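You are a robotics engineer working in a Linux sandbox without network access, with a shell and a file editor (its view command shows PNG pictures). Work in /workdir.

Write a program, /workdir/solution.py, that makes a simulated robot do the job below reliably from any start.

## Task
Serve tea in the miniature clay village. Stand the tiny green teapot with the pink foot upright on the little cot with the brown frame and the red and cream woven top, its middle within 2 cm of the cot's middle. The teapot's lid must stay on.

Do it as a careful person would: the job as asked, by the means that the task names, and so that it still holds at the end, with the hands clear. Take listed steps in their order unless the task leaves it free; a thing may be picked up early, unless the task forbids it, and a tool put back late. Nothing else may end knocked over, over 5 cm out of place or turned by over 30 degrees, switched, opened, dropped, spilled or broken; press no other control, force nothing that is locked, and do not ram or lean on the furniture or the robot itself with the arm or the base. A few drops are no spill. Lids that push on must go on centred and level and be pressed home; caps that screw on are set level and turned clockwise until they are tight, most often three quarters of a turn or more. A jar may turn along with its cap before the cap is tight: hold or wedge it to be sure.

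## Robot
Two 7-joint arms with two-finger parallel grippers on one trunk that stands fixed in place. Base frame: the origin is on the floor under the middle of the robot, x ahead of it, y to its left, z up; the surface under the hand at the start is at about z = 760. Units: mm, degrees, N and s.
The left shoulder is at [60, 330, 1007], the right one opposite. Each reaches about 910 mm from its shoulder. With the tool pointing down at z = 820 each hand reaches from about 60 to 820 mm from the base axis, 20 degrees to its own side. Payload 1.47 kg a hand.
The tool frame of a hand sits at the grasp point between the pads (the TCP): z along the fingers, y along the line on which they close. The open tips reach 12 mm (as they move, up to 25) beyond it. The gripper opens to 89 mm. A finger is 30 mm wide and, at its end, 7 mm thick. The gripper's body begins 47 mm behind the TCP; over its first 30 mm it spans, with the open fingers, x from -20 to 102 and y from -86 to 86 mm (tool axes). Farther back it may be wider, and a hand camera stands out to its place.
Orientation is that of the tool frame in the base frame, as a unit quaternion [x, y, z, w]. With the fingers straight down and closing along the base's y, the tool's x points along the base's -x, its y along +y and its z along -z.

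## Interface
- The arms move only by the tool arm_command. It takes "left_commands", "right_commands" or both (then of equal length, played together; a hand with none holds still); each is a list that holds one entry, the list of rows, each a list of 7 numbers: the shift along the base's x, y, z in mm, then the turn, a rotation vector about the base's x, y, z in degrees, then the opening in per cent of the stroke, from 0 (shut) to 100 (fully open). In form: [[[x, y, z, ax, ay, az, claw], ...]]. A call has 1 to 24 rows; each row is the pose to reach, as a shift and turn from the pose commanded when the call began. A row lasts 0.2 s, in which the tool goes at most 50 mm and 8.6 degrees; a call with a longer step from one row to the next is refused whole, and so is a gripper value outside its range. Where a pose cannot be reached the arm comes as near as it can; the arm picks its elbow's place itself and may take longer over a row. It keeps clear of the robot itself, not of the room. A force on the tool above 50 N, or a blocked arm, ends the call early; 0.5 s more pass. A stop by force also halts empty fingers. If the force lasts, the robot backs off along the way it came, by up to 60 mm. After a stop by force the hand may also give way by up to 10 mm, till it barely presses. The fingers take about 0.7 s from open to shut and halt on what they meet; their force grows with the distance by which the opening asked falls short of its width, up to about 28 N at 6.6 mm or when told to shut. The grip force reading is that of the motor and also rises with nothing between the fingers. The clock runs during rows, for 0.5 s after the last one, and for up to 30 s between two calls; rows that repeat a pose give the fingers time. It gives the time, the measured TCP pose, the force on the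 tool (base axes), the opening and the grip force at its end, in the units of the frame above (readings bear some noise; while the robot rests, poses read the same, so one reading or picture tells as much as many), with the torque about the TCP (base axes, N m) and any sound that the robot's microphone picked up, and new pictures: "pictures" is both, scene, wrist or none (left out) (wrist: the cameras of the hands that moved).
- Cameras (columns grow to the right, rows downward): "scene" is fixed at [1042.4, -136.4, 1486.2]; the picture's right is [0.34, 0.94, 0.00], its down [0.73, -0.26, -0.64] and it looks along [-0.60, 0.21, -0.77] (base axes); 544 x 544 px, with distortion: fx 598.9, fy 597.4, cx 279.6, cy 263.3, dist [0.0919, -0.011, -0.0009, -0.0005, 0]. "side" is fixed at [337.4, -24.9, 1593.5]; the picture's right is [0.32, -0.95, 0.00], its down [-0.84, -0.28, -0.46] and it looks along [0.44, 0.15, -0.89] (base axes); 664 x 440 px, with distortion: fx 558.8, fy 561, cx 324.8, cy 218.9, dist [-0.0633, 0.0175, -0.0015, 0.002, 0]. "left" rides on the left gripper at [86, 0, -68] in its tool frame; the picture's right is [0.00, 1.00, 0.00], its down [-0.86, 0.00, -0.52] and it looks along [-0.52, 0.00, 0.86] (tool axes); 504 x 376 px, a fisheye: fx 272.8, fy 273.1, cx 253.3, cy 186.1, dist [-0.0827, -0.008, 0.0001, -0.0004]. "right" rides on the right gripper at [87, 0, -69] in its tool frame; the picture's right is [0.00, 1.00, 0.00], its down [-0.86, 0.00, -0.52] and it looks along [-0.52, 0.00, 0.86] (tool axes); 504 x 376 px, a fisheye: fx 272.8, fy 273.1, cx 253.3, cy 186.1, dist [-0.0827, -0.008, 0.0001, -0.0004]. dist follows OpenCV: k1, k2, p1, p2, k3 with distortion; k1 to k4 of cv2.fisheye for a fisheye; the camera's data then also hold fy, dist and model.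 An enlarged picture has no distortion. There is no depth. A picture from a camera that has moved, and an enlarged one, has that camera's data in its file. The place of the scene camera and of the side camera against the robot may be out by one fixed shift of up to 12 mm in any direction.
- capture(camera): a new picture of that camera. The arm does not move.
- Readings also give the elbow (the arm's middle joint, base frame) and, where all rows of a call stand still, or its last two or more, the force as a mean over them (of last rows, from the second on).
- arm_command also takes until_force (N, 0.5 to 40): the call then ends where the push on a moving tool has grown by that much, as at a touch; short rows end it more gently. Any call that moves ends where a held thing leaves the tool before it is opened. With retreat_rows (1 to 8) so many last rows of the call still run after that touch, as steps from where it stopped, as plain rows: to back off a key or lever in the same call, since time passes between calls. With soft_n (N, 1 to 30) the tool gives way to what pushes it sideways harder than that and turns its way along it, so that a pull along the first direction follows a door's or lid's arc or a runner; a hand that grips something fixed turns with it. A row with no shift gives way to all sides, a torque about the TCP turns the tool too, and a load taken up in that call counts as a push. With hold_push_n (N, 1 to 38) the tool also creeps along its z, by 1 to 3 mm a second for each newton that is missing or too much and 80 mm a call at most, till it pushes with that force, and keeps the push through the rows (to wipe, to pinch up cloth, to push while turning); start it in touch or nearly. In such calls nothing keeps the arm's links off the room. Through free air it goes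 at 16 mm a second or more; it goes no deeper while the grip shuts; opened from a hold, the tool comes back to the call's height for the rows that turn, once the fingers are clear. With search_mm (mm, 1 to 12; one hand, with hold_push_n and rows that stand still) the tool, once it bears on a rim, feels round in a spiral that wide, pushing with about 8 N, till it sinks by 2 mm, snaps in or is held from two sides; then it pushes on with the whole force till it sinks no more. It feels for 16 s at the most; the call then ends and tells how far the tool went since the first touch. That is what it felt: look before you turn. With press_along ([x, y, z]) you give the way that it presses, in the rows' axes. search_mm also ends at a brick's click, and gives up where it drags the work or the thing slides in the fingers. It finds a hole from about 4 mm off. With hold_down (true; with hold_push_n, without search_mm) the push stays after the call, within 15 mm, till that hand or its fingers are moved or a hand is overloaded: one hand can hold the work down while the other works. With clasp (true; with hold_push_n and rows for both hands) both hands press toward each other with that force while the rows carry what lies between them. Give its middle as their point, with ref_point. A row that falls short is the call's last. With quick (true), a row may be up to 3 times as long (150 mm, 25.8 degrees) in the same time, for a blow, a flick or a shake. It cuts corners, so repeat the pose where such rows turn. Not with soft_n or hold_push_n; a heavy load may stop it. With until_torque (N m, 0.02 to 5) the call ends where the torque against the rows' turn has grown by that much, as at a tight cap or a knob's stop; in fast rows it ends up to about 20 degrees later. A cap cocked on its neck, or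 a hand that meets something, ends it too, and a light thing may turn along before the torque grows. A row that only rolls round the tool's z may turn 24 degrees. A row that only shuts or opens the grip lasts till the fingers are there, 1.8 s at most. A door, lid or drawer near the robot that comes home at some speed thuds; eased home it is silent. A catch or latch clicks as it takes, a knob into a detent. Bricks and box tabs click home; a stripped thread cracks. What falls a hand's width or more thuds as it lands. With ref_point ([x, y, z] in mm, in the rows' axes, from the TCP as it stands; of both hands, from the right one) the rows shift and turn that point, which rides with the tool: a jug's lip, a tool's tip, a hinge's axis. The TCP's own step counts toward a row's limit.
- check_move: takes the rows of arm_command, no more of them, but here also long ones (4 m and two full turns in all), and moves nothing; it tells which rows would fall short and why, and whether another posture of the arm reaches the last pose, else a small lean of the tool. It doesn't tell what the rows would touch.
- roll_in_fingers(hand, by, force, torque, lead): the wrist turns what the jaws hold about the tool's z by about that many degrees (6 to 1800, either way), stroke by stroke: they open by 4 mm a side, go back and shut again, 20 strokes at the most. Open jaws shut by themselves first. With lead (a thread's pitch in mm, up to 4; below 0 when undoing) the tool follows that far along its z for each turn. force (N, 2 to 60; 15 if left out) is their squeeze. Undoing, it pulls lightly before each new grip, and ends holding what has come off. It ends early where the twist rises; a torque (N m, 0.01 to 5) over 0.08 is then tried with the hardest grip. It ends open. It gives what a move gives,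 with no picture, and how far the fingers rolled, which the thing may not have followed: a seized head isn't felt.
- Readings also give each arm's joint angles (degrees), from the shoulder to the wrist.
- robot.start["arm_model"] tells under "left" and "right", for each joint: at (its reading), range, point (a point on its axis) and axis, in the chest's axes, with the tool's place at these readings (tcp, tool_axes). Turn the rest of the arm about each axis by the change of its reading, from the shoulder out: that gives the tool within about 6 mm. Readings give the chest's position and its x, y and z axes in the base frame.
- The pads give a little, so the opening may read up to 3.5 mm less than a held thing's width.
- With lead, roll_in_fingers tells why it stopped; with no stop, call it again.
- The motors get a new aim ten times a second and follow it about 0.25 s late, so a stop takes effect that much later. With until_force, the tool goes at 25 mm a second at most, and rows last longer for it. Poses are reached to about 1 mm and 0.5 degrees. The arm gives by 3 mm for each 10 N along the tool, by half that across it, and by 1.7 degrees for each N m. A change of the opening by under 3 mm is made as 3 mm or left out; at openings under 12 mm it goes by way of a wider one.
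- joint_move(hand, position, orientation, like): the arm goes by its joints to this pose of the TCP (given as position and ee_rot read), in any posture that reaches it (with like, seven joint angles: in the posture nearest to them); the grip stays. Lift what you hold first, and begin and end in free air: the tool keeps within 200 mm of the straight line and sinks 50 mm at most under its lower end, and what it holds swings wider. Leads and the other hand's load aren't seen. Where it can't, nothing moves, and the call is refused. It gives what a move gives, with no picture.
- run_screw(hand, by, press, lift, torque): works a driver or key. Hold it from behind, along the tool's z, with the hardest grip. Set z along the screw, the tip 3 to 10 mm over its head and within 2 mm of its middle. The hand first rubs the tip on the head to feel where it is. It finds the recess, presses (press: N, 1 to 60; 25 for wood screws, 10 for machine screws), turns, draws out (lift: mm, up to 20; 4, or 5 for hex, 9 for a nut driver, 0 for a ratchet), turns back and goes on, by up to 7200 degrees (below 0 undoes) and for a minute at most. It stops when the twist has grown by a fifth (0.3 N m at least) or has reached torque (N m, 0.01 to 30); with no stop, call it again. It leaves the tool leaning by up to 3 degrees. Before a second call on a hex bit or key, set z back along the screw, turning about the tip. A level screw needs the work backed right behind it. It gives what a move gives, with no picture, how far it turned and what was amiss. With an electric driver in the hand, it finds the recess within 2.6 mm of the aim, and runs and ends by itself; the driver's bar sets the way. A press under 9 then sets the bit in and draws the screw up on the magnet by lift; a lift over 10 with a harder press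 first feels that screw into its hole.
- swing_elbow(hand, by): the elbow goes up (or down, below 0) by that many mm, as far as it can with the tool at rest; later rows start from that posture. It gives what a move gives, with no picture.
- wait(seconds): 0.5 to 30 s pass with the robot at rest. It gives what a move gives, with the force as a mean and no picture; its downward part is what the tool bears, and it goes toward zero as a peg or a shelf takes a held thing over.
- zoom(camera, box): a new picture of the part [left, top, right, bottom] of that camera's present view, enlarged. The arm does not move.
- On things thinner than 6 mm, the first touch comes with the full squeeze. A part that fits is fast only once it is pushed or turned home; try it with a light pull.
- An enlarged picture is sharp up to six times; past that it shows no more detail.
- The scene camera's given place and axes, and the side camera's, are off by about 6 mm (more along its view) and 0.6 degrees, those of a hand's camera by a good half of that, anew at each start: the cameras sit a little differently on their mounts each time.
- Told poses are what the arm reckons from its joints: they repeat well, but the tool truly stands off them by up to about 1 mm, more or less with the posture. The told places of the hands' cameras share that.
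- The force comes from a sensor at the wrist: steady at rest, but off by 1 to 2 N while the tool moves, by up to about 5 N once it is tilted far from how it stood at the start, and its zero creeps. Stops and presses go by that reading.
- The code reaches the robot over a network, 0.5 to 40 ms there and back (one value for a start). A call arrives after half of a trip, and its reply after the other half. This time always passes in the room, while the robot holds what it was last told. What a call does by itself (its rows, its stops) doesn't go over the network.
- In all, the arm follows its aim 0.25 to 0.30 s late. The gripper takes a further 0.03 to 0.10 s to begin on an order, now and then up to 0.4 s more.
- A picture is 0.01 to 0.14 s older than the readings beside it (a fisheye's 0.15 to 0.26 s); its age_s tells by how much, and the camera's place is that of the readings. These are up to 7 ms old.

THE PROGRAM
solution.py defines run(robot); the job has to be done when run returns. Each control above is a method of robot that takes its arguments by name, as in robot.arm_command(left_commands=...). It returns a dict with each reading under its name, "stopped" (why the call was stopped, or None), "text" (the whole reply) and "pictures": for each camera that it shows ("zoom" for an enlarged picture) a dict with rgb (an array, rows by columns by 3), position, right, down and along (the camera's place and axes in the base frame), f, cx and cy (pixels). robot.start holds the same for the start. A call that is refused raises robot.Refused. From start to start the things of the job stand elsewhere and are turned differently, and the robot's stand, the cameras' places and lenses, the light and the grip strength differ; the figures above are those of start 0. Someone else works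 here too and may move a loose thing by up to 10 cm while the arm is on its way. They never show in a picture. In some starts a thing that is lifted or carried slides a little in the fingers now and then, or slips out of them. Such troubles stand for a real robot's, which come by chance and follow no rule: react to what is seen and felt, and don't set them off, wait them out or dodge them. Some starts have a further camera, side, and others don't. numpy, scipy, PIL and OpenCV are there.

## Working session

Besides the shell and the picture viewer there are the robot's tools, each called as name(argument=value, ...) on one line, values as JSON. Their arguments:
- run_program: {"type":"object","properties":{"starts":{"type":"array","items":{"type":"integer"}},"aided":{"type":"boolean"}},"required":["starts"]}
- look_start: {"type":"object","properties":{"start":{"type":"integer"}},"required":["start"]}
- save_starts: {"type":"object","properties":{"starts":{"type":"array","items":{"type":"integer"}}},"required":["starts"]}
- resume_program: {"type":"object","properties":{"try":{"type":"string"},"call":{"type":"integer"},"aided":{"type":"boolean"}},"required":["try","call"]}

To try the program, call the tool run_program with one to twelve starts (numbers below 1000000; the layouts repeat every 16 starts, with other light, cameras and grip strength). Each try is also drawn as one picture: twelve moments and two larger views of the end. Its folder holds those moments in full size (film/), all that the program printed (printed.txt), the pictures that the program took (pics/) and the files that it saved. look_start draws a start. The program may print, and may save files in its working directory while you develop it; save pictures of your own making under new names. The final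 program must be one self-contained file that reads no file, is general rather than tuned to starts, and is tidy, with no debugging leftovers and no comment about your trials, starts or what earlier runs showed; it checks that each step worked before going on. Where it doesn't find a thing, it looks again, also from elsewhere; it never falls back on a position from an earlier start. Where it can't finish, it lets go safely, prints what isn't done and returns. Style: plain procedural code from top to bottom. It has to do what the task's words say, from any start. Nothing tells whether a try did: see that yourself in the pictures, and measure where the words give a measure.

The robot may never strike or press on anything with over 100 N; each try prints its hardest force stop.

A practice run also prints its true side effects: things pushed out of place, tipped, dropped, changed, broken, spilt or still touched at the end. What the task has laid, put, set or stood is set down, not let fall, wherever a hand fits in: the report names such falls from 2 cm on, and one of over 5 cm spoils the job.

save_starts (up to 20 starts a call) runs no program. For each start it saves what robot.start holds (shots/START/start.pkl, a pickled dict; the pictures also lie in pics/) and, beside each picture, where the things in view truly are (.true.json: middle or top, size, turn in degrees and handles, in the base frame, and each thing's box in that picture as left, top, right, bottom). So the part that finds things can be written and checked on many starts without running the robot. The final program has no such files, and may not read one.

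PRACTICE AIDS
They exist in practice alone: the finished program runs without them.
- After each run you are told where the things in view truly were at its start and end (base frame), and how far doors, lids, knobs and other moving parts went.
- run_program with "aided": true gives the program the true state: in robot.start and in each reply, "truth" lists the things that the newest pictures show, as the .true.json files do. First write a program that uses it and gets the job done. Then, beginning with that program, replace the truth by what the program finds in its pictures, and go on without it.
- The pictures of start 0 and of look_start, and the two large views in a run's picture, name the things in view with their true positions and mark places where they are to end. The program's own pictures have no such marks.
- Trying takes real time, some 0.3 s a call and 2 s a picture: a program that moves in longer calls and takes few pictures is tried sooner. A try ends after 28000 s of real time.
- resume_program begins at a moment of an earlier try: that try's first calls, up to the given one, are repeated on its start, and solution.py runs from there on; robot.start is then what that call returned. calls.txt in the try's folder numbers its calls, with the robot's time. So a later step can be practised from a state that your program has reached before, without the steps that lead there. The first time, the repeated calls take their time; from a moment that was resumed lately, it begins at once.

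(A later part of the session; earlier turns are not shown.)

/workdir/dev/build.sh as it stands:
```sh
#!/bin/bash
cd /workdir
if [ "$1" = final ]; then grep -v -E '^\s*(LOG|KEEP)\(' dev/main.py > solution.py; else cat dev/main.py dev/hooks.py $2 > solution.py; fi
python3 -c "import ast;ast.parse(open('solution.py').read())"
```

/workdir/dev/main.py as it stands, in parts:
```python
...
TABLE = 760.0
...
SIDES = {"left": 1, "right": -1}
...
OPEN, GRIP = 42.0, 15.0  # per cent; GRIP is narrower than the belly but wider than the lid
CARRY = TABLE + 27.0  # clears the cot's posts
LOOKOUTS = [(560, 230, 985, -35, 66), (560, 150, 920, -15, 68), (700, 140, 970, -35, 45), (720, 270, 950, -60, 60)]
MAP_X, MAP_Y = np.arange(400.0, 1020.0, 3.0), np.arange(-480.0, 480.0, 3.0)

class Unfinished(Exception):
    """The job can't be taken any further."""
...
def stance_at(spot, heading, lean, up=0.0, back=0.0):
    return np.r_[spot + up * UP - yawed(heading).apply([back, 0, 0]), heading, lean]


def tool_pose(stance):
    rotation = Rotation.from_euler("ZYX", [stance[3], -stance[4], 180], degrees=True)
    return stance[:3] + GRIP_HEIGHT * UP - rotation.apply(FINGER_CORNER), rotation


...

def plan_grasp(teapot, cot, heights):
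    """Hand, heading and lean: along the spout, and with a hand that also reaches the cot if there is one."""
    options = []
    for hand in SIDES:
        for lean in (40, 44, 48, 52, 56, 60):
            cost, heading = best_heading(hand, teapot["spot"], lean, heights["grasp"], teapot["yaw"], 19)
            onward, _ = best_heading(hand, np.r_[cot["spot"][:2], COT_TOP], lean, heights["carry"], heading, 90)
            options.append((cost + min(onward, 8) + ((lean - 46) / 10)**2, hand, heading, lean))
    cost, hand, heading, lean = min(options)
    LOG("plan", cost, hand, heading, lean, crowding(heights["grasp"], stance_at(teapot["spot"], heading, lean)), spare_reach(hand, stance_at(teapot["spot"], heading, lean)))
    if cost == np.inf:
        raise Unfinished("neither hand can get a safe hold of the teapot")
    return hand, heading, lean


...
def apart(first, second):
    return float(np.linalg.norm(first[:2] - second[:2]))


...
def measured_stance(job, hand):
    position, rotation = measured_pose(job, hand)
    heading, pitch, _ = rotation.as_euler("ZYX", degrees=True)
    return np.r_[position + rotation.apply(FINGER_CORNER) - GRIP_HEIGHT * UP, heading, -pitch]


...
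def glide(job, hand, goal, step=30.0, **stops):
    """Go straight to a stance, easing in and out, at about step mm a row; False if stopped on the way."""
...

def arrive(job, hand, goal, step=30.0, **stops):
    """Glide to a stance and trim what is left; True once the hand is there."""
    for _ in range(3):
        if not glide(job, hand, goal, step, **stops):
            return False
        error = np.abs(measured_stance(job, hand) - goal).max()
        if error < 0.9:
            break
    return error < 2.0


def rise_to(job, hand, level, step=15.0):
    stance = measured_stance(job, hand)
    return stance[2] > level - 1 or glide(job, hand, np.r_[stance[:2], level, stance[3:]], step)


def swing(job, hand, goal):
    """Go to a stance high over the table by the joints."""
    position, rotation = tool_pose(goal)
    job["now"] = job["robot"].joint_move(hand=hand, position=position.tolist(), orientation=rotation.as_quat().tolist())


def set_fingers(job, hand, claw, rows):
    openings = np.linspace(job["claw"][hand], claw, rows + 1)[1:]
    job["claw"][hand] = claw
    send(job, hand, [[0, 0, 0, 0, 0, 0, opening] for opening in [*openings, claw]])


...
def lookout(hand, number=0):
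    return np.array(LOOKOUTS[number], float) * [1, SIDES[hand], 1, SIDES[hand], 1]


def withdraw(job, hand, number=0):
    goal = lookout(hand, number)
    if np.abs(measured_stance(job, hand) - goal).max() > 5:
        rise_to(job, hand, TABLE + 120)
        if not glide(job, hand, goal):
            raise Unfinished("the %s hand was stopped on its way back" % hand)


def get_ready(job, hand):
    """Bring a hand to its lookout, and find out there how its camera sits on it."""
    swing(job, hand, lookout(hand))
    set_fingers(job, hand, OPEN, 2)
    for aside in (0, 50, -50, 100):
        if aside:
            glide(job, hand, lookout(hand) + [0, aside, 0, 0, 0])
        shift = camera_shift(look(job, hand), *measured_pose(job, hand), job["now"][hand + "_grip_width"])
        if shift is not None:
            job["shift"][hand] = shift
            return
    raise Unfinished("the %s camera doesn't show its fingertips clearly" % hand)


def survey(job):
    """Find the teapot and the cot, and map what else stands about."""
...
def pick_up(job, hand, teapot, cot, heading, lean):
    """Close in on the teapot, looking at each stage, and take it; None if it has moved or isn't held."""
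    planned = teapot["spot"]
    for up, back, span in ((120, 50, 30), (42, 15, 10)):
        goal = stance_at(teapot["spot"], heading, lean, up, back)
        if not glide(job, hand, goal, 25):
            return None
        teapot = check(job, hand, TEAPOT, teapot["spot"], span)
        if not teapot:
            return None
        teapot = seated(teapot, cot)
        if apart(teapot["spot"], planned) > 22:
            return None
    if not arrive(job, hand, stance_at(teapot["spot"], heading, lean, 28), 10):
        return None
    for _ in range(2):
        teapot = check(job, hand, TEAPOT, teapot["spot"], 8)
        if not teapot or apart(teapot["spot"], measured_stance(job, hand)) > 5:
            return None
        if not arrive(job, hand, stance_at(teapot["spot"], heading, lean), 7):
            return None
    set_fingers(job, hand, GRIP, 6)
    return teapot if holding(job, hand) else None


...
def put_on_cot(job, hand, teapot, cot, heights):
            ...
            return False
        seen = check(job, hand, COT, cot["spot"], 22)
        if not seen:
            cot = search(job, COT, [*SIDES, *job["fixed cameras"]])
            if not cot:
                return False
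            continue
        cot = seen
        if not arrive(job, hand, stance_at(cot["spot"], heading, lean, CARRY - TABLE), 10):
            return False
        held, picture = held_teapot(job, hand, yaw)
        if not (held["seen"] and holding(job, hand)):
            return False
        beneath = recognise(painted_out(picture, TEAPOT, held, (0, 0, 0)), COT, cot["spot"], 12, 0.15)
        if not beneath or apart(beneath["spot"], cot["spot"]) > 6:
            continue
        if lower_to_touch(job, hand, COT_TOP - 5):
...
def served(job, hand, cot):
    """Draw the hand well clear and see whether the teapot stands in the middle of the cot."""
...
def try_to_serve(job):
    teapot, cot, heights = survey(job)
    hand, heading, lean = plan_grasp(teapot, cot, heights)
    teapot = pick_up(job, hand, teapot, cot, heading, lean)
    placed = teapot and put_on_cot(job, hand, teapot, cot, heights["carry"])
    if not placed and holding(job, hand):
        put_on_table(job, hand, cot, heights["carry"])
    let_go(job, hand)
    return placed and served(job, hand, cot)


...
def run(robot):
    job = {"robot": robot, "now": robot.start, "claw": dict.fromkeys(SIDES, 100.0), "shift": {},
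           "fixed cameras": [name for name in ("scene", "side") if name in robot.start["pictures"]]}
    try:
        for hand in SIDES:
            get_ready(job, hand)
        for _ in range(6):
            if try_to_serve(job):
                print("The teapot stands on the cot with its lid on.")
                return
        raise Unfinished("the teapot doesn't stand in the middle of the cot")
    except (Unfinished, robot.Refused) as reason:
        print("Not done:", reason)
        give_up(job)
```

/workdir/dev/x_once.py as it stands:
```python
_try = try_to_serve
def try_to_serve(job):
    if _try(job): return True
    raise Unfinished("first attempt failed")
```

run_program(starts=[18,26])

```text
start 18: the program ran to its end; ended at 48 s after 40 calls; force stops 0; side effects: none; picture: runs/014_start18/film.png
truly, at the start (base frame, mm): clay teapot middle [804.0, -68.0, 771.0], turned -86.0 degrees; clay cot top [680.0, -90.0, 775.0], turned -90.0 degrees; clay charpai cot middle [680.0, -90.0, 770.0], turned -90.0 degrees; orange clay figurine middle [762.0, -183.0, 779.0], turned -90.0 degrees; clay teapot lid middle [803.0, -66.0, 786.0], turned -86.0 degrees
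truly, at the end (base frame, mm): clay teapot middle [804.0, -68.0, 771.0], turned -86.0 degrees; clay cot top [680.0, -90.0, 775.0], turned -90.0 degrees; clay teapot lid middle [803.0, -66.0, 786.0], turned -86.0 degrees; blue clay figurine middle [885.0, -16.0, 782.0], turned -90.0 degrees; clay doll middle [893.0, -33.0, 784.0], turned -90.0 degrees; clay watermelon half middle [833.0, -176.0, 800.0], turned -90.0 degrees; clay house door middle [900.0, -103.0, 773.0], turned to 38.0 degrees (shut 0.0, open 100.0); clay ox middle [789.0, -177.0, 787.0], turned -90.0 degrees; clay strawberry middle [848.0, -179.0, 801.0], turned -90.0 degrees; clay charpai cot middle [680.0, -90.0, 770.0], turned -90.0 degrees; clay watermelon half middle [830.0, -186.0, 800.0], turned -90.0 degrees; clay log house middle [904.0, -101.0, 797.0], turned -90.0 degrees; clay orange middle [859.0, -178.0, 803.0], turned -90.0 degrees; orange clay figurine middle [762.0, -183.0, 779.0], turned -90.0 degrees; clay fruit cart middle [846.0, -189.0, 780.0], turned -90.0 degrees; clay apple middle [855.0, -187.0, 802.0], turned -90.0 degrees
truly, parts that move: clay house door turns from 0 (shut) to 100 (open) degrees: 38 at the start, 38 to 38 on the way, 38 at the end
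Not done: first attempt failed

start 26: the program ran to its end; ended at 74 s after 52 calls; force stops 0; side effects: none; picture: runs/014_start26/film.png
truly, at the start (base frame, mm): clay teapot middle [854.0, -68.0, 771.0], turned -86.0 degrees; clay cot top [730.0, 143.0, 775.0], turned -90.0 degrees; clay charpai cot middle [730.0, 143.0, 770.0], turned -90.0 degrees
truly, at the end (base frame, mm): clay teapot middle [660.0, -5.0, 771.0], turned -117.0 degrees; clay cot top [730.0, 143.0, 775.0], turned -90.0 degrees; clay teapot lid middle [661.0, -3.0, 786.0], turned -117.0 degrees; clay charpai cot middle [730.0, 143.0, 770.0], turned -90.0 degrees; orange clay figurine middle [812.0, -183.0, 779.0], turned -90.0 degrees; clay ox middle [839.0, -177.0, 787.0], turned -90.0 degrees; blue clay figurine middle [935.0, -16.0, 782.0], turned -90.0 degrees; clay watermelon half middle [883.0, -176.0, 800.0], turned -90.0 degrees; clay watermelon half middle [880.0, -186.0, 800.0], turned -90.0 degrees; clay doll middle [943.0, -33.0, 784.0], turned -90.0 degrees; clay watermelon middle [884.0, -198.0, 804.0], turned -90.0 degrees; clay strawberry middle [898.0, -179.0, 801.0], turned -90.0 degrees; clay fruit cart middle [896.0, -189.0, 780.0], turned -90.0 degrees; clay orange middle [909.0, -178.0, 803.0], turned -90.0 degrees; pea of soft clay middle [892.0, 186.0, 772.0]; clay apple middle [905.0, -187.0, 802.0], turned -90.0 degrees
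truly, parts that move: clay house door turns from 0 (shut) to 100 (open) degrees: 38 at the start, 38 to 38 on the way, 38 at the end
Not done: first attempt failed
```

```bash
cd /workdir && grep -E 'arm_command left' runs/014_start18/log.txt | tail -12 | cut -c1-160; grep -A6 -E '^#3[67] ' runs/014_start18/texts.txt | cut -c1-500 | head -20; echo; grep -E 'arm_command right' runs/014_start26/log.txt | tail -16 | cut -c1-160;  grep -A3 -E '^#4[56] ' runs/014_start26/texts.txt | cut -c1-500 | head -12
```

```text
#19 arm_command left 21.60 [719.2,270.7,949.4,-59.9,59.7] w 36.80 F [0.5, 0.3, 0.1] J [120, -42, -115, 102, 30, 35, -92] elb 1208  
#23 arm_command left 26.00 [560.3,230.1,985.5,-35.2,66.2] w 36.80 F [0.7, 0.0, -0.2] J [86, -56, -64, 149, 59, -22, -103] elb 1185  
#25 arm_command left 34.40 [777.9,-17.1,879.7,-60.8,47.9] w 36.80 F [0.9, 0.3, -0.2] J [175, -54, -140, 73, 7, 23, -55] elb 1142  
#28 arm_command left 36.60 [796.7,-52.0,802.3,-60.8,48.2] w 36.80 F [0.3, -0.1, 0.3] J [175, -77, -124, 58, -28, 25, -39] elb 1042  
#31 arm_command left 38.50 [803.1,-64.3,787.5,-60.4,47.9] w 36.80 F [0.7, 0.0, 0.3] J [175, -95, -93, 47, -70, 39, -28] elb 977  
#32 arm_command left 39.70 [802.2,-66.4,788.6,-60.9,48.0] w 36.80 F [0.4, 0.2, 0.2] J [175, -94, -94, 48, -71, 38, -27] elb 978  
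#33 arm_command left 40.90 [802.9,-65.0,787.6,-60.8,48.3] w 36.80 F [0.8, -0.1, -0.3] J [175, -95, -93, 47, -70, 38, -28] elb 976  
#36 arm_command left 42.40 [801.7,-64.8,776.6,-61.1,48.3] w 36.80 F [0.8, -0.4, -0.2] J [175, -96, -93, 47, -71, 38, -29] elb 971  
#37 arm_command left 43.30 [801.1,-64.0,772.9,-61.1,48.3] w 36.80 F [0.4, 0.2, 0.3] J [175, -96, -93, 48, -71, 37, -28] elb 970  
#38 arm_command left 44.30 [801.4,-62.9,768.3,-60.2,47.9] w 36.80 F [0.5, 0.1, 0.4] J [175, -96, -94, 47, -71, 37, -28] elb 969  
#39 arm_command left 46.10 [801.3,-63.0,768.3,-60.2,47.9] w 36.80 F [0.5, 0.0, 0.3] J [175, -96, -94, 47, -71, 37, -28] elb 969  
#40 arm_command left 48.30 [800.9,-63.3,813.7,-60.2,47.9] w 36.80 F [0.8, -0.1, 0.1] J [173, -92, -93, 50, -70, 40, -25] elb 989  
#36 arm_command t: 42.4
left_position: [797.4, -57.2, 812.4]
left_ee_rot: [0.786, -0.463, 0.353, 0.207]
left_force: [0.8, -0.4, -0.2]
left_wrist_torque: [0.02, 0.06, -0.06]
left_grip_width: 36.8
left_grip_force: 0.2
--
#37 arm_command t: 43.3
left_position: [796.8, -56.4, 808.7]
left_ee_rot: [0.786, -0.463, 0.353, 0.207]
left_force: [0.4, 0.2, 0.3]
left_wrist_torque: [0.01, 0.05, -0.05]
left_grip_width: 36.8
left_grip_force: 0.0

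#31 arm_command right 37.90 [853.5,-66.1,787.5,54.3,48.2] w 36.70 F [1.0, 0.8, 0.4] J [175, -73, -141, 52, 4, 27, -60] elb 1051  
#34 arm_command right 40.30 [855.3,-65.3,760.7,54.4,48.2] w 36.70 F [0.9, 0.2, 0.6] J [175, -78, -137, 49, -1, 26, -58] elb 1027  
#37 arm_command right 41.60 [855.5,-65.8,759.6,54.5,47.7] w 36.70 F [0.9, 0.5, 0.7] J [175, -78, -138, 48, -2, 27, -58] elb 1026  
#38 arm_command right 43.80 [855.5,-65.9,759.9,54.5,47.7] w 17.60 F [0.9, 0.7, 0.6] J [175, -78, -138, 48, -2, 27, -58] elb 1026  
#39 arm_command right 46.10 [855.8,-65.6,797.4,55.0,47.7] w 17.60 F [1.0, 0.9, 0.1] J [174, -74, -137, 50, -2, 29, -56] elb 1047  
#40 arm_command right 50.10 [710.0,83.9,797.7,70.7,47.7] w 17.60 F [0.6, 0.8, 0.4] J [173, -64, -130, 81, -7, 17, -55] elb 1102  
#41 arm_command right 51.40 [710.1,83.9,786.1,70.5,47.8] w 17.60 F [0.4, 0.6, 0.4] J [173, -65, -130, 80, -7, 17, -56] elb 1097  
#44 arm_command right 54.40 [729.0,138.4,787.3,71.8,47.9] w 17.20 F [0.9, 0.5, 0.0] J [175, -93, -97, 58, -68, 37, -28] elb 983  
#45 arm_command right 55.30 [728.9,139.4,787.3,71.8,47.8] w 17.20 F [0.8, 0.8, 0.2] J [175, -96, -92, 58, -74, 40, -27] elb 974  
#46 arm_command right 57.00 [729.2,138.1,787.5,71.1,47.9] w 17.20 F [0.8, 1.1, 0.5] J [175, -96, -92, 57, -73, 40, -28] elb 973  
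#47 arm_command right 61.40 [661.1,0.7,787.5,31.8,47.8] w 17.20 F [0.6, 1.0, 0.3] J [146, -76, -105, 106, -125, 40, 64] elb 1062  
#48 arm_command right 66.70 [660.8,0.0,763.0,31.8,47.8] w 17.20 F [0.8, 1.0, 0.3] J [146, -78, -107, 105, -129, 39, 66] elb 1047  
#49 arm_command right 68.40 [660.8,0.0,760.7,31.8,47.8] w 17.20 F [0.9, 0.8, 0.8] J [146, -79, -107, 105, -129, 39, 66] elb 1047  stopped in row 6 (right hand):
#50 arm_command right 69.60 [660.8,-0.1,760.7,31.8,47.8] w 17.20 F [0.9, 1.1, 1.1] J [146, -79, -107, 105, -129, 39, 66] elb 1047  stopped in row 4 (right hand)
#51 arm_command right 71.80 [660.7,-0.1,760.5,31.9,47.7] w 37.60 F [0.8, 0.9, 0.3] J [146, -79, -107, 105, -129, 39, 66] elb 1047  
#52 arm_command right 73.90 [661.2,0.6,805.3,31.8,47.8] w 37.60 F [0.6, 1.2, 0.1] J [145, -75, -103, 107, -123, 40, 62] elb 1069  
#45 arm_command t: 55.3
left_position: [546.4, 240.0, 1017.2]
left_ee_rot: [0.8, -0.253, 0.519, 0.164]
left_force: [-0.4, 0.0, 0.1]
--
#46 arm_command t: 57.0
left_position: [546.4, 240.0, 1017.2]
left_ee_rot: [0.8, -0.253, 0.519, 0.164]
left_force: [-0.4, 0.1, 0.1]
```

```bash
cd /workdir && python3 - <<'E'
s=open('dev/main.py').read()
s=s.replace('''    """Go to a stance high over the table by the joints."""
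    position, rotation = tool_pose(goal)
    job["now"] = job["robot"].joint_move(hand=hand, position=position.tolist(), orientation=rotation.as_quat().tolist())
''','''    """Go by the joints to a stance high over the table, into a posture that leaves the shoulder room to turn."""
    position, rotation = tool_pose(goal)
    job["now"] = job["robot"].joint_move(hand=hand, position=position.tolist(),
                                         orientation=rotation.as_quat().tolist(), like=POSTURE)
''')
s=s.replace('MAP_X, MAP_Y = np','POSTURE = [-80, 45, 100, 145, 50, -20, -100]  # joint angles at the first lookout\nMAP_X, MAP_Y = np')
open('dev/main.py','w').write(s)
E
dev/build.sh dev dev/x_once.py
```

```text
(no output)
```

run_program(starts=[18,26,23])

```text
start 18: the program ran to its end; ended at 68 s after 52 calls; force stops 0; side effects: none; picture: runs/015_start18/film.png
truly, at the start (base frame, mm): clay teapot middle [804.0, -68.0, 771.0], turned -86.0 degrees; clay cot top [680.0, -90.0, 775.0], turned -90.0 degrees; clay charpai cot middle [680.0, -90.0, 770.0], turned -90.0 degrees; orange clay figurine middle [762.0, -183.0, 779.0], turned -90.0 degrees; clay teapot lid middle [803.0, -66.0, 786.0], turned -86.0 degrees
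truly, at the end (base frame, mm): clay teapot middle [680.0, -89.0, 787.0], turned -95.0 degrees; clay cot top [680.0, -90.0, 775.0], turned -90.0 degrees; clay teapot lid middle [680.0, -87.0, 801.0], turned -95.0 degrees; clay charpai cot middle [680.0, -90.0, 770.0], turned -90.0 degrees; orange clay figurine middle [762.0, -183.0, 779.0], turned -90.0 degrees; clay ox middle [789.0, -177.0, 787.0], turned -90.0 degrees; clay watermelon half middle [833.0, -176.0, 800.0], turned -90.0 degrees; clay watermelon half middle [830.0, -186.0, 800.0], turned -90.0 degrees; blue clay figurine middle [885.0, -16.0, 782.0], turned -90.0 degrees; clay strawberry middle [848.0, -179.0, 801.0], turned -90.0 degrees; clay watermelon middle [834.0, -198.0, 804.0], turned -90.0 degrees; clay doll middle [893.0, -33.0, 784.0], turned -90.0 degrees; clay fruit cart middle [846.0, -189.0, 780.0], turned -90.0 degrees; clay orange middle [859.0, -178.0, 803.0], turned -90.0 degrees; clay house door middle [900.0, -103.0, 773.0], turned to 38.0 degrees (shut 0.0, open 100.0); clay log house middle [904.0, -101.0, 797.0], turned -90.0 degrees
truly, parts that move: clay house door turns from 0 (shut) to 100 (open) degrees: 38 at the start, 38 to 38 on the way, 38 at the end
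The teapot stands on the cot with its lid on.

start 26: the program ran to its end; ended at 74 s after 55 calls; force stops 0; side effects: none; picture: runs/015_start26/film.png
truly, at the start (base frame, mm): clay teapot middle [854.0, -68.0, 771.0], turned -86.0 degrees; clay cot top [730.0, 143.0, 775.0], turned -90.0 degrees; clay charpai cot middle [730.0, 143.0, 770.0], turned -90.0 degrees
truly, at the end (base frame, mm): clay teapot middle [729.0, 141.0, 787.0], turned -95.0 degrees; clay cot top [730.0, 143.0, 775.0], turned -90.0 degrees; clay teapot lid middle [729.0, 143.0, 801.0], turned -95.0 degrees; clay charpai cot middle [730.0, 143.0, 770.0], turned -90.0 degrees; pea of soft clay middle [892.0, 186.0, 772.0]; white work tile middle [875.0, 260.0, 763.0], turned -90.0 degrees; pea of soft clay middle [893.0, 251.0, 771.0]; soft clay ball middle [924.0, 210.0, 779.0]; pea of soft clay middle [879.0, 334.0, 772.0]; soft clay ball middle [940.0, 260.0, 778.0]; soft clay slab middle [925.0, 315.0, 771.0]; acrylic roller middle [885.0, 400.0, 772.0], turned 0.0 degrees; pink clay figurine middle [962.0, 50.0, 783.0], turned -90.0 degrees; blue clay figurine middle [935.0, -16.0, 782.0], turned -90.0 degrees; large ball stylus middle [871.0, 452.0, 764.0], turned -2.0 degrees; clay doll middle [943.0, -33.0, 784.0], turned -90.0 degrees
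truly, parts that move: clay house door turns from 0 (shut) to 100 (open) degrees: 38 at the start, 38 to 38 on the way, 38 at the end
The teapot stands on the cot with its lid on.

start 23: the program ran to its end; ended at 69 s after 53 calls; force stops 0; side effects: none; picture: runs/015_start23/film.png
truly, at the start (base frame, mm): clay teapot middle [804.0, -18.0, 771.0], turned -86.0 degrees; clay cot top [492.0, 50.0, 775.0], turned -90.0 degrees; clay charpai cot middle [492.0, 50.0, 770.0], turned -90.0 degrees; orange clay figurine middle [762.0, -133.0, 779.0], turned -90.0 degrees; clay teacup with pressed-on saucer middle [762.0, -254.0, 769.0], turned -78.0 degrees; clay ox middle [789.0, -127.0, 787.0], turned -90.0 degrees
truly, at the end (base frame, mm): clay teapot middle [492.0, 49.0, 787.0], turned -88.0 degrees; clay cot top [492.0, 50.0, 775.0], turned -90.0 degrees; clay teapot lid middle [492.0, 51.0, 801.0], turned -88.0 degrees; clay charpai cot middle [492.0, 50.0, 770.0], turned -90.0 degrees; clay teacup with pressed-on saucer middle [762.0, -254.0, 769.0], turned -78.0 degrees; clay teacup with pressed-on saucer middle [765.0, -286.0, 769.0], turned -128.0 degrees; orange clay figurine middle [762.0, -133.0, 779.0], turned -90.0 degrees; clay teacup with pressed-on saucer middle [762.0, -318.0, 770.0], turned -70.0 degrees; small wooden tray middle [765.0, -285.0, 764.0], turned -90.0 degrees; clay ox middle [789.0, -127.0, 787.0], turned -90.0 degrees; clay watermelon middle [834.0, -148.0, 804.0], turned -90.0 degrees; clay plate middle [757.0, -418.0, 769.0], turned -90.0 degrees; clay watermelon half middle [830.0, -136.0, 800.0], turned -90.0 degrees; clay watermelon half middle [833.0, -126.0, 800.0], turned -90.0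 degrees; clay strawberry middle [848.0, -129.0, 801.0], turned -90.0 degrees; clay cooking stove middle [793.0, -412.0, 774.0], turned -82.0 degrees
truly, parts that move: clay house door turns from 0 (shut) to 100 (open) degrees: 38 at the start, 38 to 38 on the way, 38 at the end
The teapot stands on the cot with its lid on.
```

```bash
cd /workdir && grep -E '(arm_command|joint_move) left' runs/015_start18/log.txt | sed -E 's/F \[[^]]*\]//' | cut -c1-125;  echo; grep -E '(arm_command|joint_move) right' runs/015_start26/log.txt | sed -E 's/F \[[^]]*\]//' | cut -c1-125; echo;  grep -E '(arm_command|joint_move) left' runs/015_start23/log.txt | sed -E 's/F \[[^]]*\]//' | cut -c1-125 | tail -12
```

```text
#1 joint_move left 3.40 [559.5,230.7,985.5,-35.1,66.1] w 88.80  J [-96, 52, 115, 152, 48, -20, -90] elb 1202  
#2 arm_command left 5.10 [559.8,230.2,985.1,-35.0,66.0] w 36.80  J [-96, 52, 115, 152, 48, -20, -90] elb 1202  
#11 arm_command left 15.80 [560.1,149.8,919.9,-15.1,68.2] w 36.80  J [-45, 60, 87, 149, 32, -76, -66] elb 1152  
#15 arm_command left 20.30 [700.4,139.9,970.0,-34.6,44.8] w 36.80  J [-27, 60, 89, 74, 107, -53, -162] elb 1151  
#19 arm_command left 24.40 [706.0,180.2,964.0,-42.6,49.4] w 36.80  J [-33, 81, 113, 78, 89, -65, -175] elb 1071  
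#23 arm_command left 28.00 [559.7,229.9,984.9,-35.2,66.1] w 36.80  J [-69, 96, 121, 142, 69, -61, -137] elb 1003  
#25 arm_command left 37.70 [781.2,-17.3,879.9,-64.0,52.2] w 36.80  J [0, 53, 32, 71, 30, 27, -75] elb 1147  
#28 arm_command left 40.00 [797.4,-51.3,801.5,-63.7,51.9] w 36.80  J [6, 67, 31, 58, 27, 25, -75] elb 1078  
#31 arm_command left 41.90 [803.1,-64.6,788.5,-63.5,51.9] w 36.80  J [9, 71, 29, 52, 26, 26, -73] elb 1057  
#34 arm_command left 44.20 [804.6,-65.7,760.0,-63.6,52.0] w 36.80  J [9, 75, 30, 48, 25, 26, -75] elb 1034  
#37 arm_command left 45.80 [803.5,-65.2,759.9,-63.7,52.1] w 36.80  J [9, 75, 30, 49, 25, 25, -75] elb 1037  
#38 arm_command left 48.10 [803.7,-65.3,760.2,-64.3,52.0] w 18.00  J [9, 75, 30, 49, 25, 25, -75] elb 1038  
#39 arm_command left 50.10 [804.1,-65.6,786.9,-64.0,51.9] w 18.00  J [9, 72, 30, 50, 25, 27, -73] elb 1052  
#40 arm_command left 53.30 [663.1,-29.7,786.7,-73.1,52.1] w 18.00  J [-14, 53, 49, 99, 36, 12, -96] elb 1154  
#43 arm_command left 56.00 [680.7,-86.8,787.2,-73.1,52.1] w 18.00  J [-3, 57, 43, 88, 33, 14, -89] elb 1134  
#46 arm_command left 60.30 [680.6,-87.0,774.6,-73.1,52.1] w 18.00  J [-3, 58, 43, 88, 33, 13, -90] elb 1126  stopped in row 1
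#47 arm_command left 61.60 [680.6,-87.1,774.6,-73.1,52.1] w 18.00  J [-3, 58, 43, 88, 32, 13, -90] elb 1125  stopped in row 4
#48 arm_command left 63.60 [680.3,-87.2,774.3,-73.2,52.0] w 37.20  J [-3, 58, 43, 88, 32, 13, -90] elb 1125  
#49 arm_command left 65.80 [680.7,-86.7,819.7,-73.2,52.0] w 37.20  J [-3, 52, 42, 89, 32, 16, -86] elb 1154  
#50 arm_command left 67.60 [668.1,-43.6,884.9,-73.1,52.1] w 37.20  J [-12, 41, 46, 97, 34, 21, -85] elb 1202  

#4 joint_move right 10.40 [559.8,-230.2,985.3,35.2,66.1] w 88.90  J [-96, 53, 115, 151, 49, -20, -92] elb 1200  
#5 arm_command right 12.00 [559.9,-230.2,985.4,35.2,66.1] w 36.70  J [-96, 53, 115, 151, 49, -20, -92] elb 1200  
#12 arm_command right 18.00 [559.5,-149.4,919.5,14.5,67.8] w 36.70  J [-44, 60, 87, 149, 33, -76, -66] elb 1151  
#16 arm_command right 22.90 [700.3,-139.1,970.0,34.9,45.1] w 36.70  J [-28, 60, 89, 75, 106, -53, -162] elb 1152  
#20 arm_command right 25.40 [706.2,-178.4,964.0,42.7,49.6] w 36.70  J [-34, 80, 111, 78, 91, -63, -175] elb 1075  
#24 arm_command right 29.70 [559.8,-230.4,985.3,34.4,65.9] w 36.70  J [-70, 93, 120, 142, 70, -59, -135] elb 1018  

#34 arm_command left 43.10 [803.4,-16.8,759.6,-70.1,48.2] w 37.60  J [4, 74, 32, 48, 18, 35, -76] elb 1040  
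#37 arm_command left 44.60 [803.3,-16.5,759.8,-69.4,47.9] w 37.60  J [4, 75, 32, 47, 18, 36, -76] elb 1039  
#38 arm_command left 47.00 [803.5,-16.9,760.6,-69.7,48.0] w 18.20  J [4, 75, 32, 47, 18, 36, -76] elb 1039  
#39 arm_command left 49.00 [804.0,-17.0,786.4,-69.6,48.1] w 18.20  J [3, 71, 31, 50, 18, 36, -74] elb 1058  
#40 arm_command left 54.30 [483.6,103.6,787.8,-71.9,47.6] w 18.20  J [-60, 43, 79, 146, 39, 0, -105] elb 1213  
#41 arm_command left 55.70 [473.8,107.3,786.7,-71.6,48.1] w 18.20  J [-63, 44, 81, 148, 39, -1, -106] elb 1210  
#44 arm_command left 58.30 [491.7,49.7,786.9,-71.7,48.0] w 18.20  J [-48, 46, 76, 142, 39, -6, -102] elb 1198  
#47 arm_command left 62.00 [491.6,50.0,775.8,-71.7,48.2] w 18.20  J [-47, 48, 74, 141, 38, -7, -103] elb 1188  stopped in row
#48 arm_command left 63.00 [491.6,50.2,775.8,-71.8,48.0] w 18.20  J [-47, 48, 74, 141, 38, -7, -103] elb 1188  stopped in row
#49 arm_command left 65.40 [491.5,50.2,775.7,-71.8,48.0] w 37.30  J [-47, 48, 74, 141, 38, -7, -103] elb 1188  
#50 arm_command left 67.50 [491.7,49.7,820.5,-71.7,48.0] w 37.30  J [-53, 39, 81, 142, 40, 0, -97] elb 1227  
#51 arm_command left 69.30 [478.6,93.3,884.9,-72.2,48.1] w 37.30  J [-82, 29, 105, 147, 40, 13, -93] elb 1268  
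```

View /workdir/runs/015_start26/film.png

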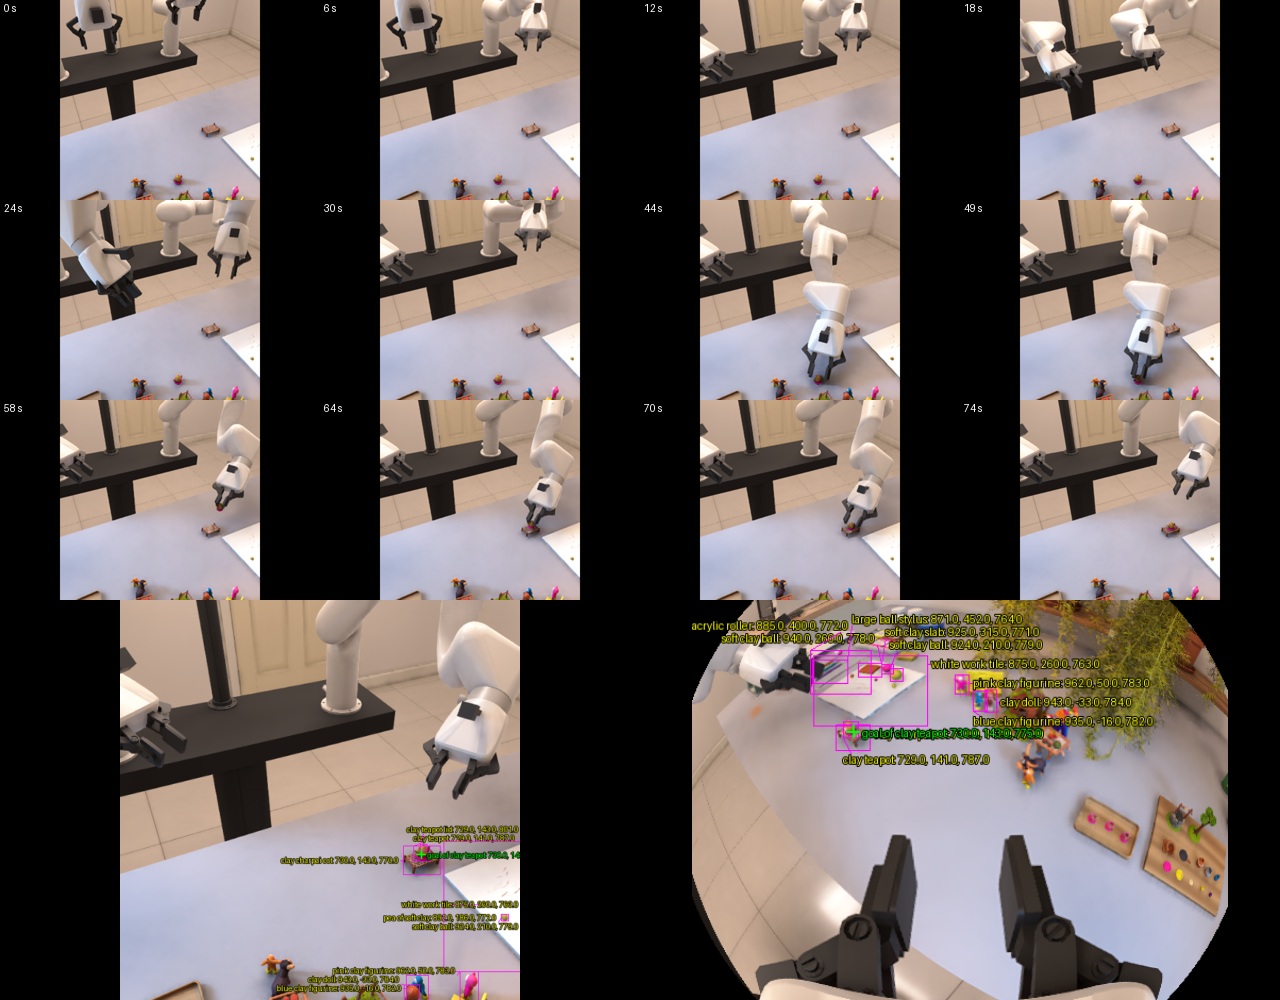

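```bash
cd /workdir && python3 - <<'E'
s=open('dev/main.py').read()
def sub(a,b):
    global s
    assert s.count(a)==1,(a,s.count(a))
    s=s.replace(a,b)
def cut(a,b,new):
    global s
    i=s.index(a); j=s.index(b,i); s=s[:i]+new+s[j:]
sub('POSTURE = [-80, 45, 100, 145, 50, -20, -100]  # joint angles at the first lookout','POSTURE = [-70, 45, 90, 130, 35, 0, -90]  # joint angles well away from the joints\' limits')
cut('def withdraw(','def get_ready(','''def withdraw(job, hand):
    if not (rise_to(job, hand, TABLE + 120) and glide(job, hand, lookout(hand))):
        raise Unfinished("the %s hand was stopped on its way back" % hand)


''')
sub('''    swing(job, hand, lookout(hand))
    set_fingers(job, hand, OPEN, 2)
''','''    swing(job, hand, lookout(hand))
    set_fingers(job, hand, OPEN, 2)
    job["shift"].pop(hand, None)
''')
sub('''        for hand in SIDES:
            withdraw(job, hand, number)
        views''','''        for hand in SIDES:
            if number:
                swing(job, hand, lookout(hand, number))
        views''')
sub('''    for hand in SIDES:
        withdraw(job, hand)
    teapot = teapot or''','''    for hand in SIDES:
        swing(job, hand, lookout(hand))
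    teapot = teapot or''')
sub('''    teapot, cot, heights = survey(job)
    hand, heading, lean = plan_grasp(teapot, cot, heights)
''','''    for hand in SIDES:
        get_ready(job, hand)
    teapot, cot, heights = survey(job)
    hand, heading, lean = plan_grasp(teapot, cot, heights, job["tried"])
    job["tried"].append((hand, lean, teapot["spot"]))
''')
sub('''    return placed and served(job, hand, cot)
''','''    if placed and served(job, hand, cot):
        return True
    withdraw(job, hand)
    return False
''')
sub('''        for hand in SIDES:
            get_ready(job, hand)
        for _ in range(6):''','''        for _ in range(6):''')
sub('"shift": {},\n','"shift": {}, "tried": [],\n')
sub('def plan_grasp(teapot, cot, heights):\n    """Hand, heading and lean: along the spout, and with a hand that also reaches the cot if there is one."""',
    'def plan_grasp(teapot, cot, heights, tried):\n    """Hand, heading and lean: along the spout, best with a hand that also reaches the cot, and unlike failed tries."""')
sub('''            options.append((cost + min(onward, 8)''','''            cost += sum(1 + 2 * (lean == old_lean) for old_hand, old_lean, old_spot in tried
                        if old_hand == hand and apart(old_spot, teapot["spot"]) < 15)
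            options.append((cost + min(onward, 8)''')
cut('def arrive(','def rise_to(','''def arrive(job, hand, goal, step, within=2.0, **stops):
    """Glide to a stance and trim what is left; True if the hand ends within so many mm and degrees of it."""
    for _ in range(3):
        if not glide(job, hand, goal, step, **stops):
            return False
        error = np.abs(measured_stance(job, hand) - goal).max()
        if error < within / 2:
            break
    return error < within


''')
sub('stance_at(teapot["spot"], heading, lean, 28), 10)','stance_at(teapot["spot"], heading, lean, 28), 10, 3)')
sub('stance_at(cot["spot"], heading, lean, CARRY - TABLE), 10)','stance_at(cot["spot"], heading, lean, CARRY - TABLE), 10, 5)')
open('dev/main.py','w').write(s)
E
dev/build.sh dev
```

```text
(no output)
```

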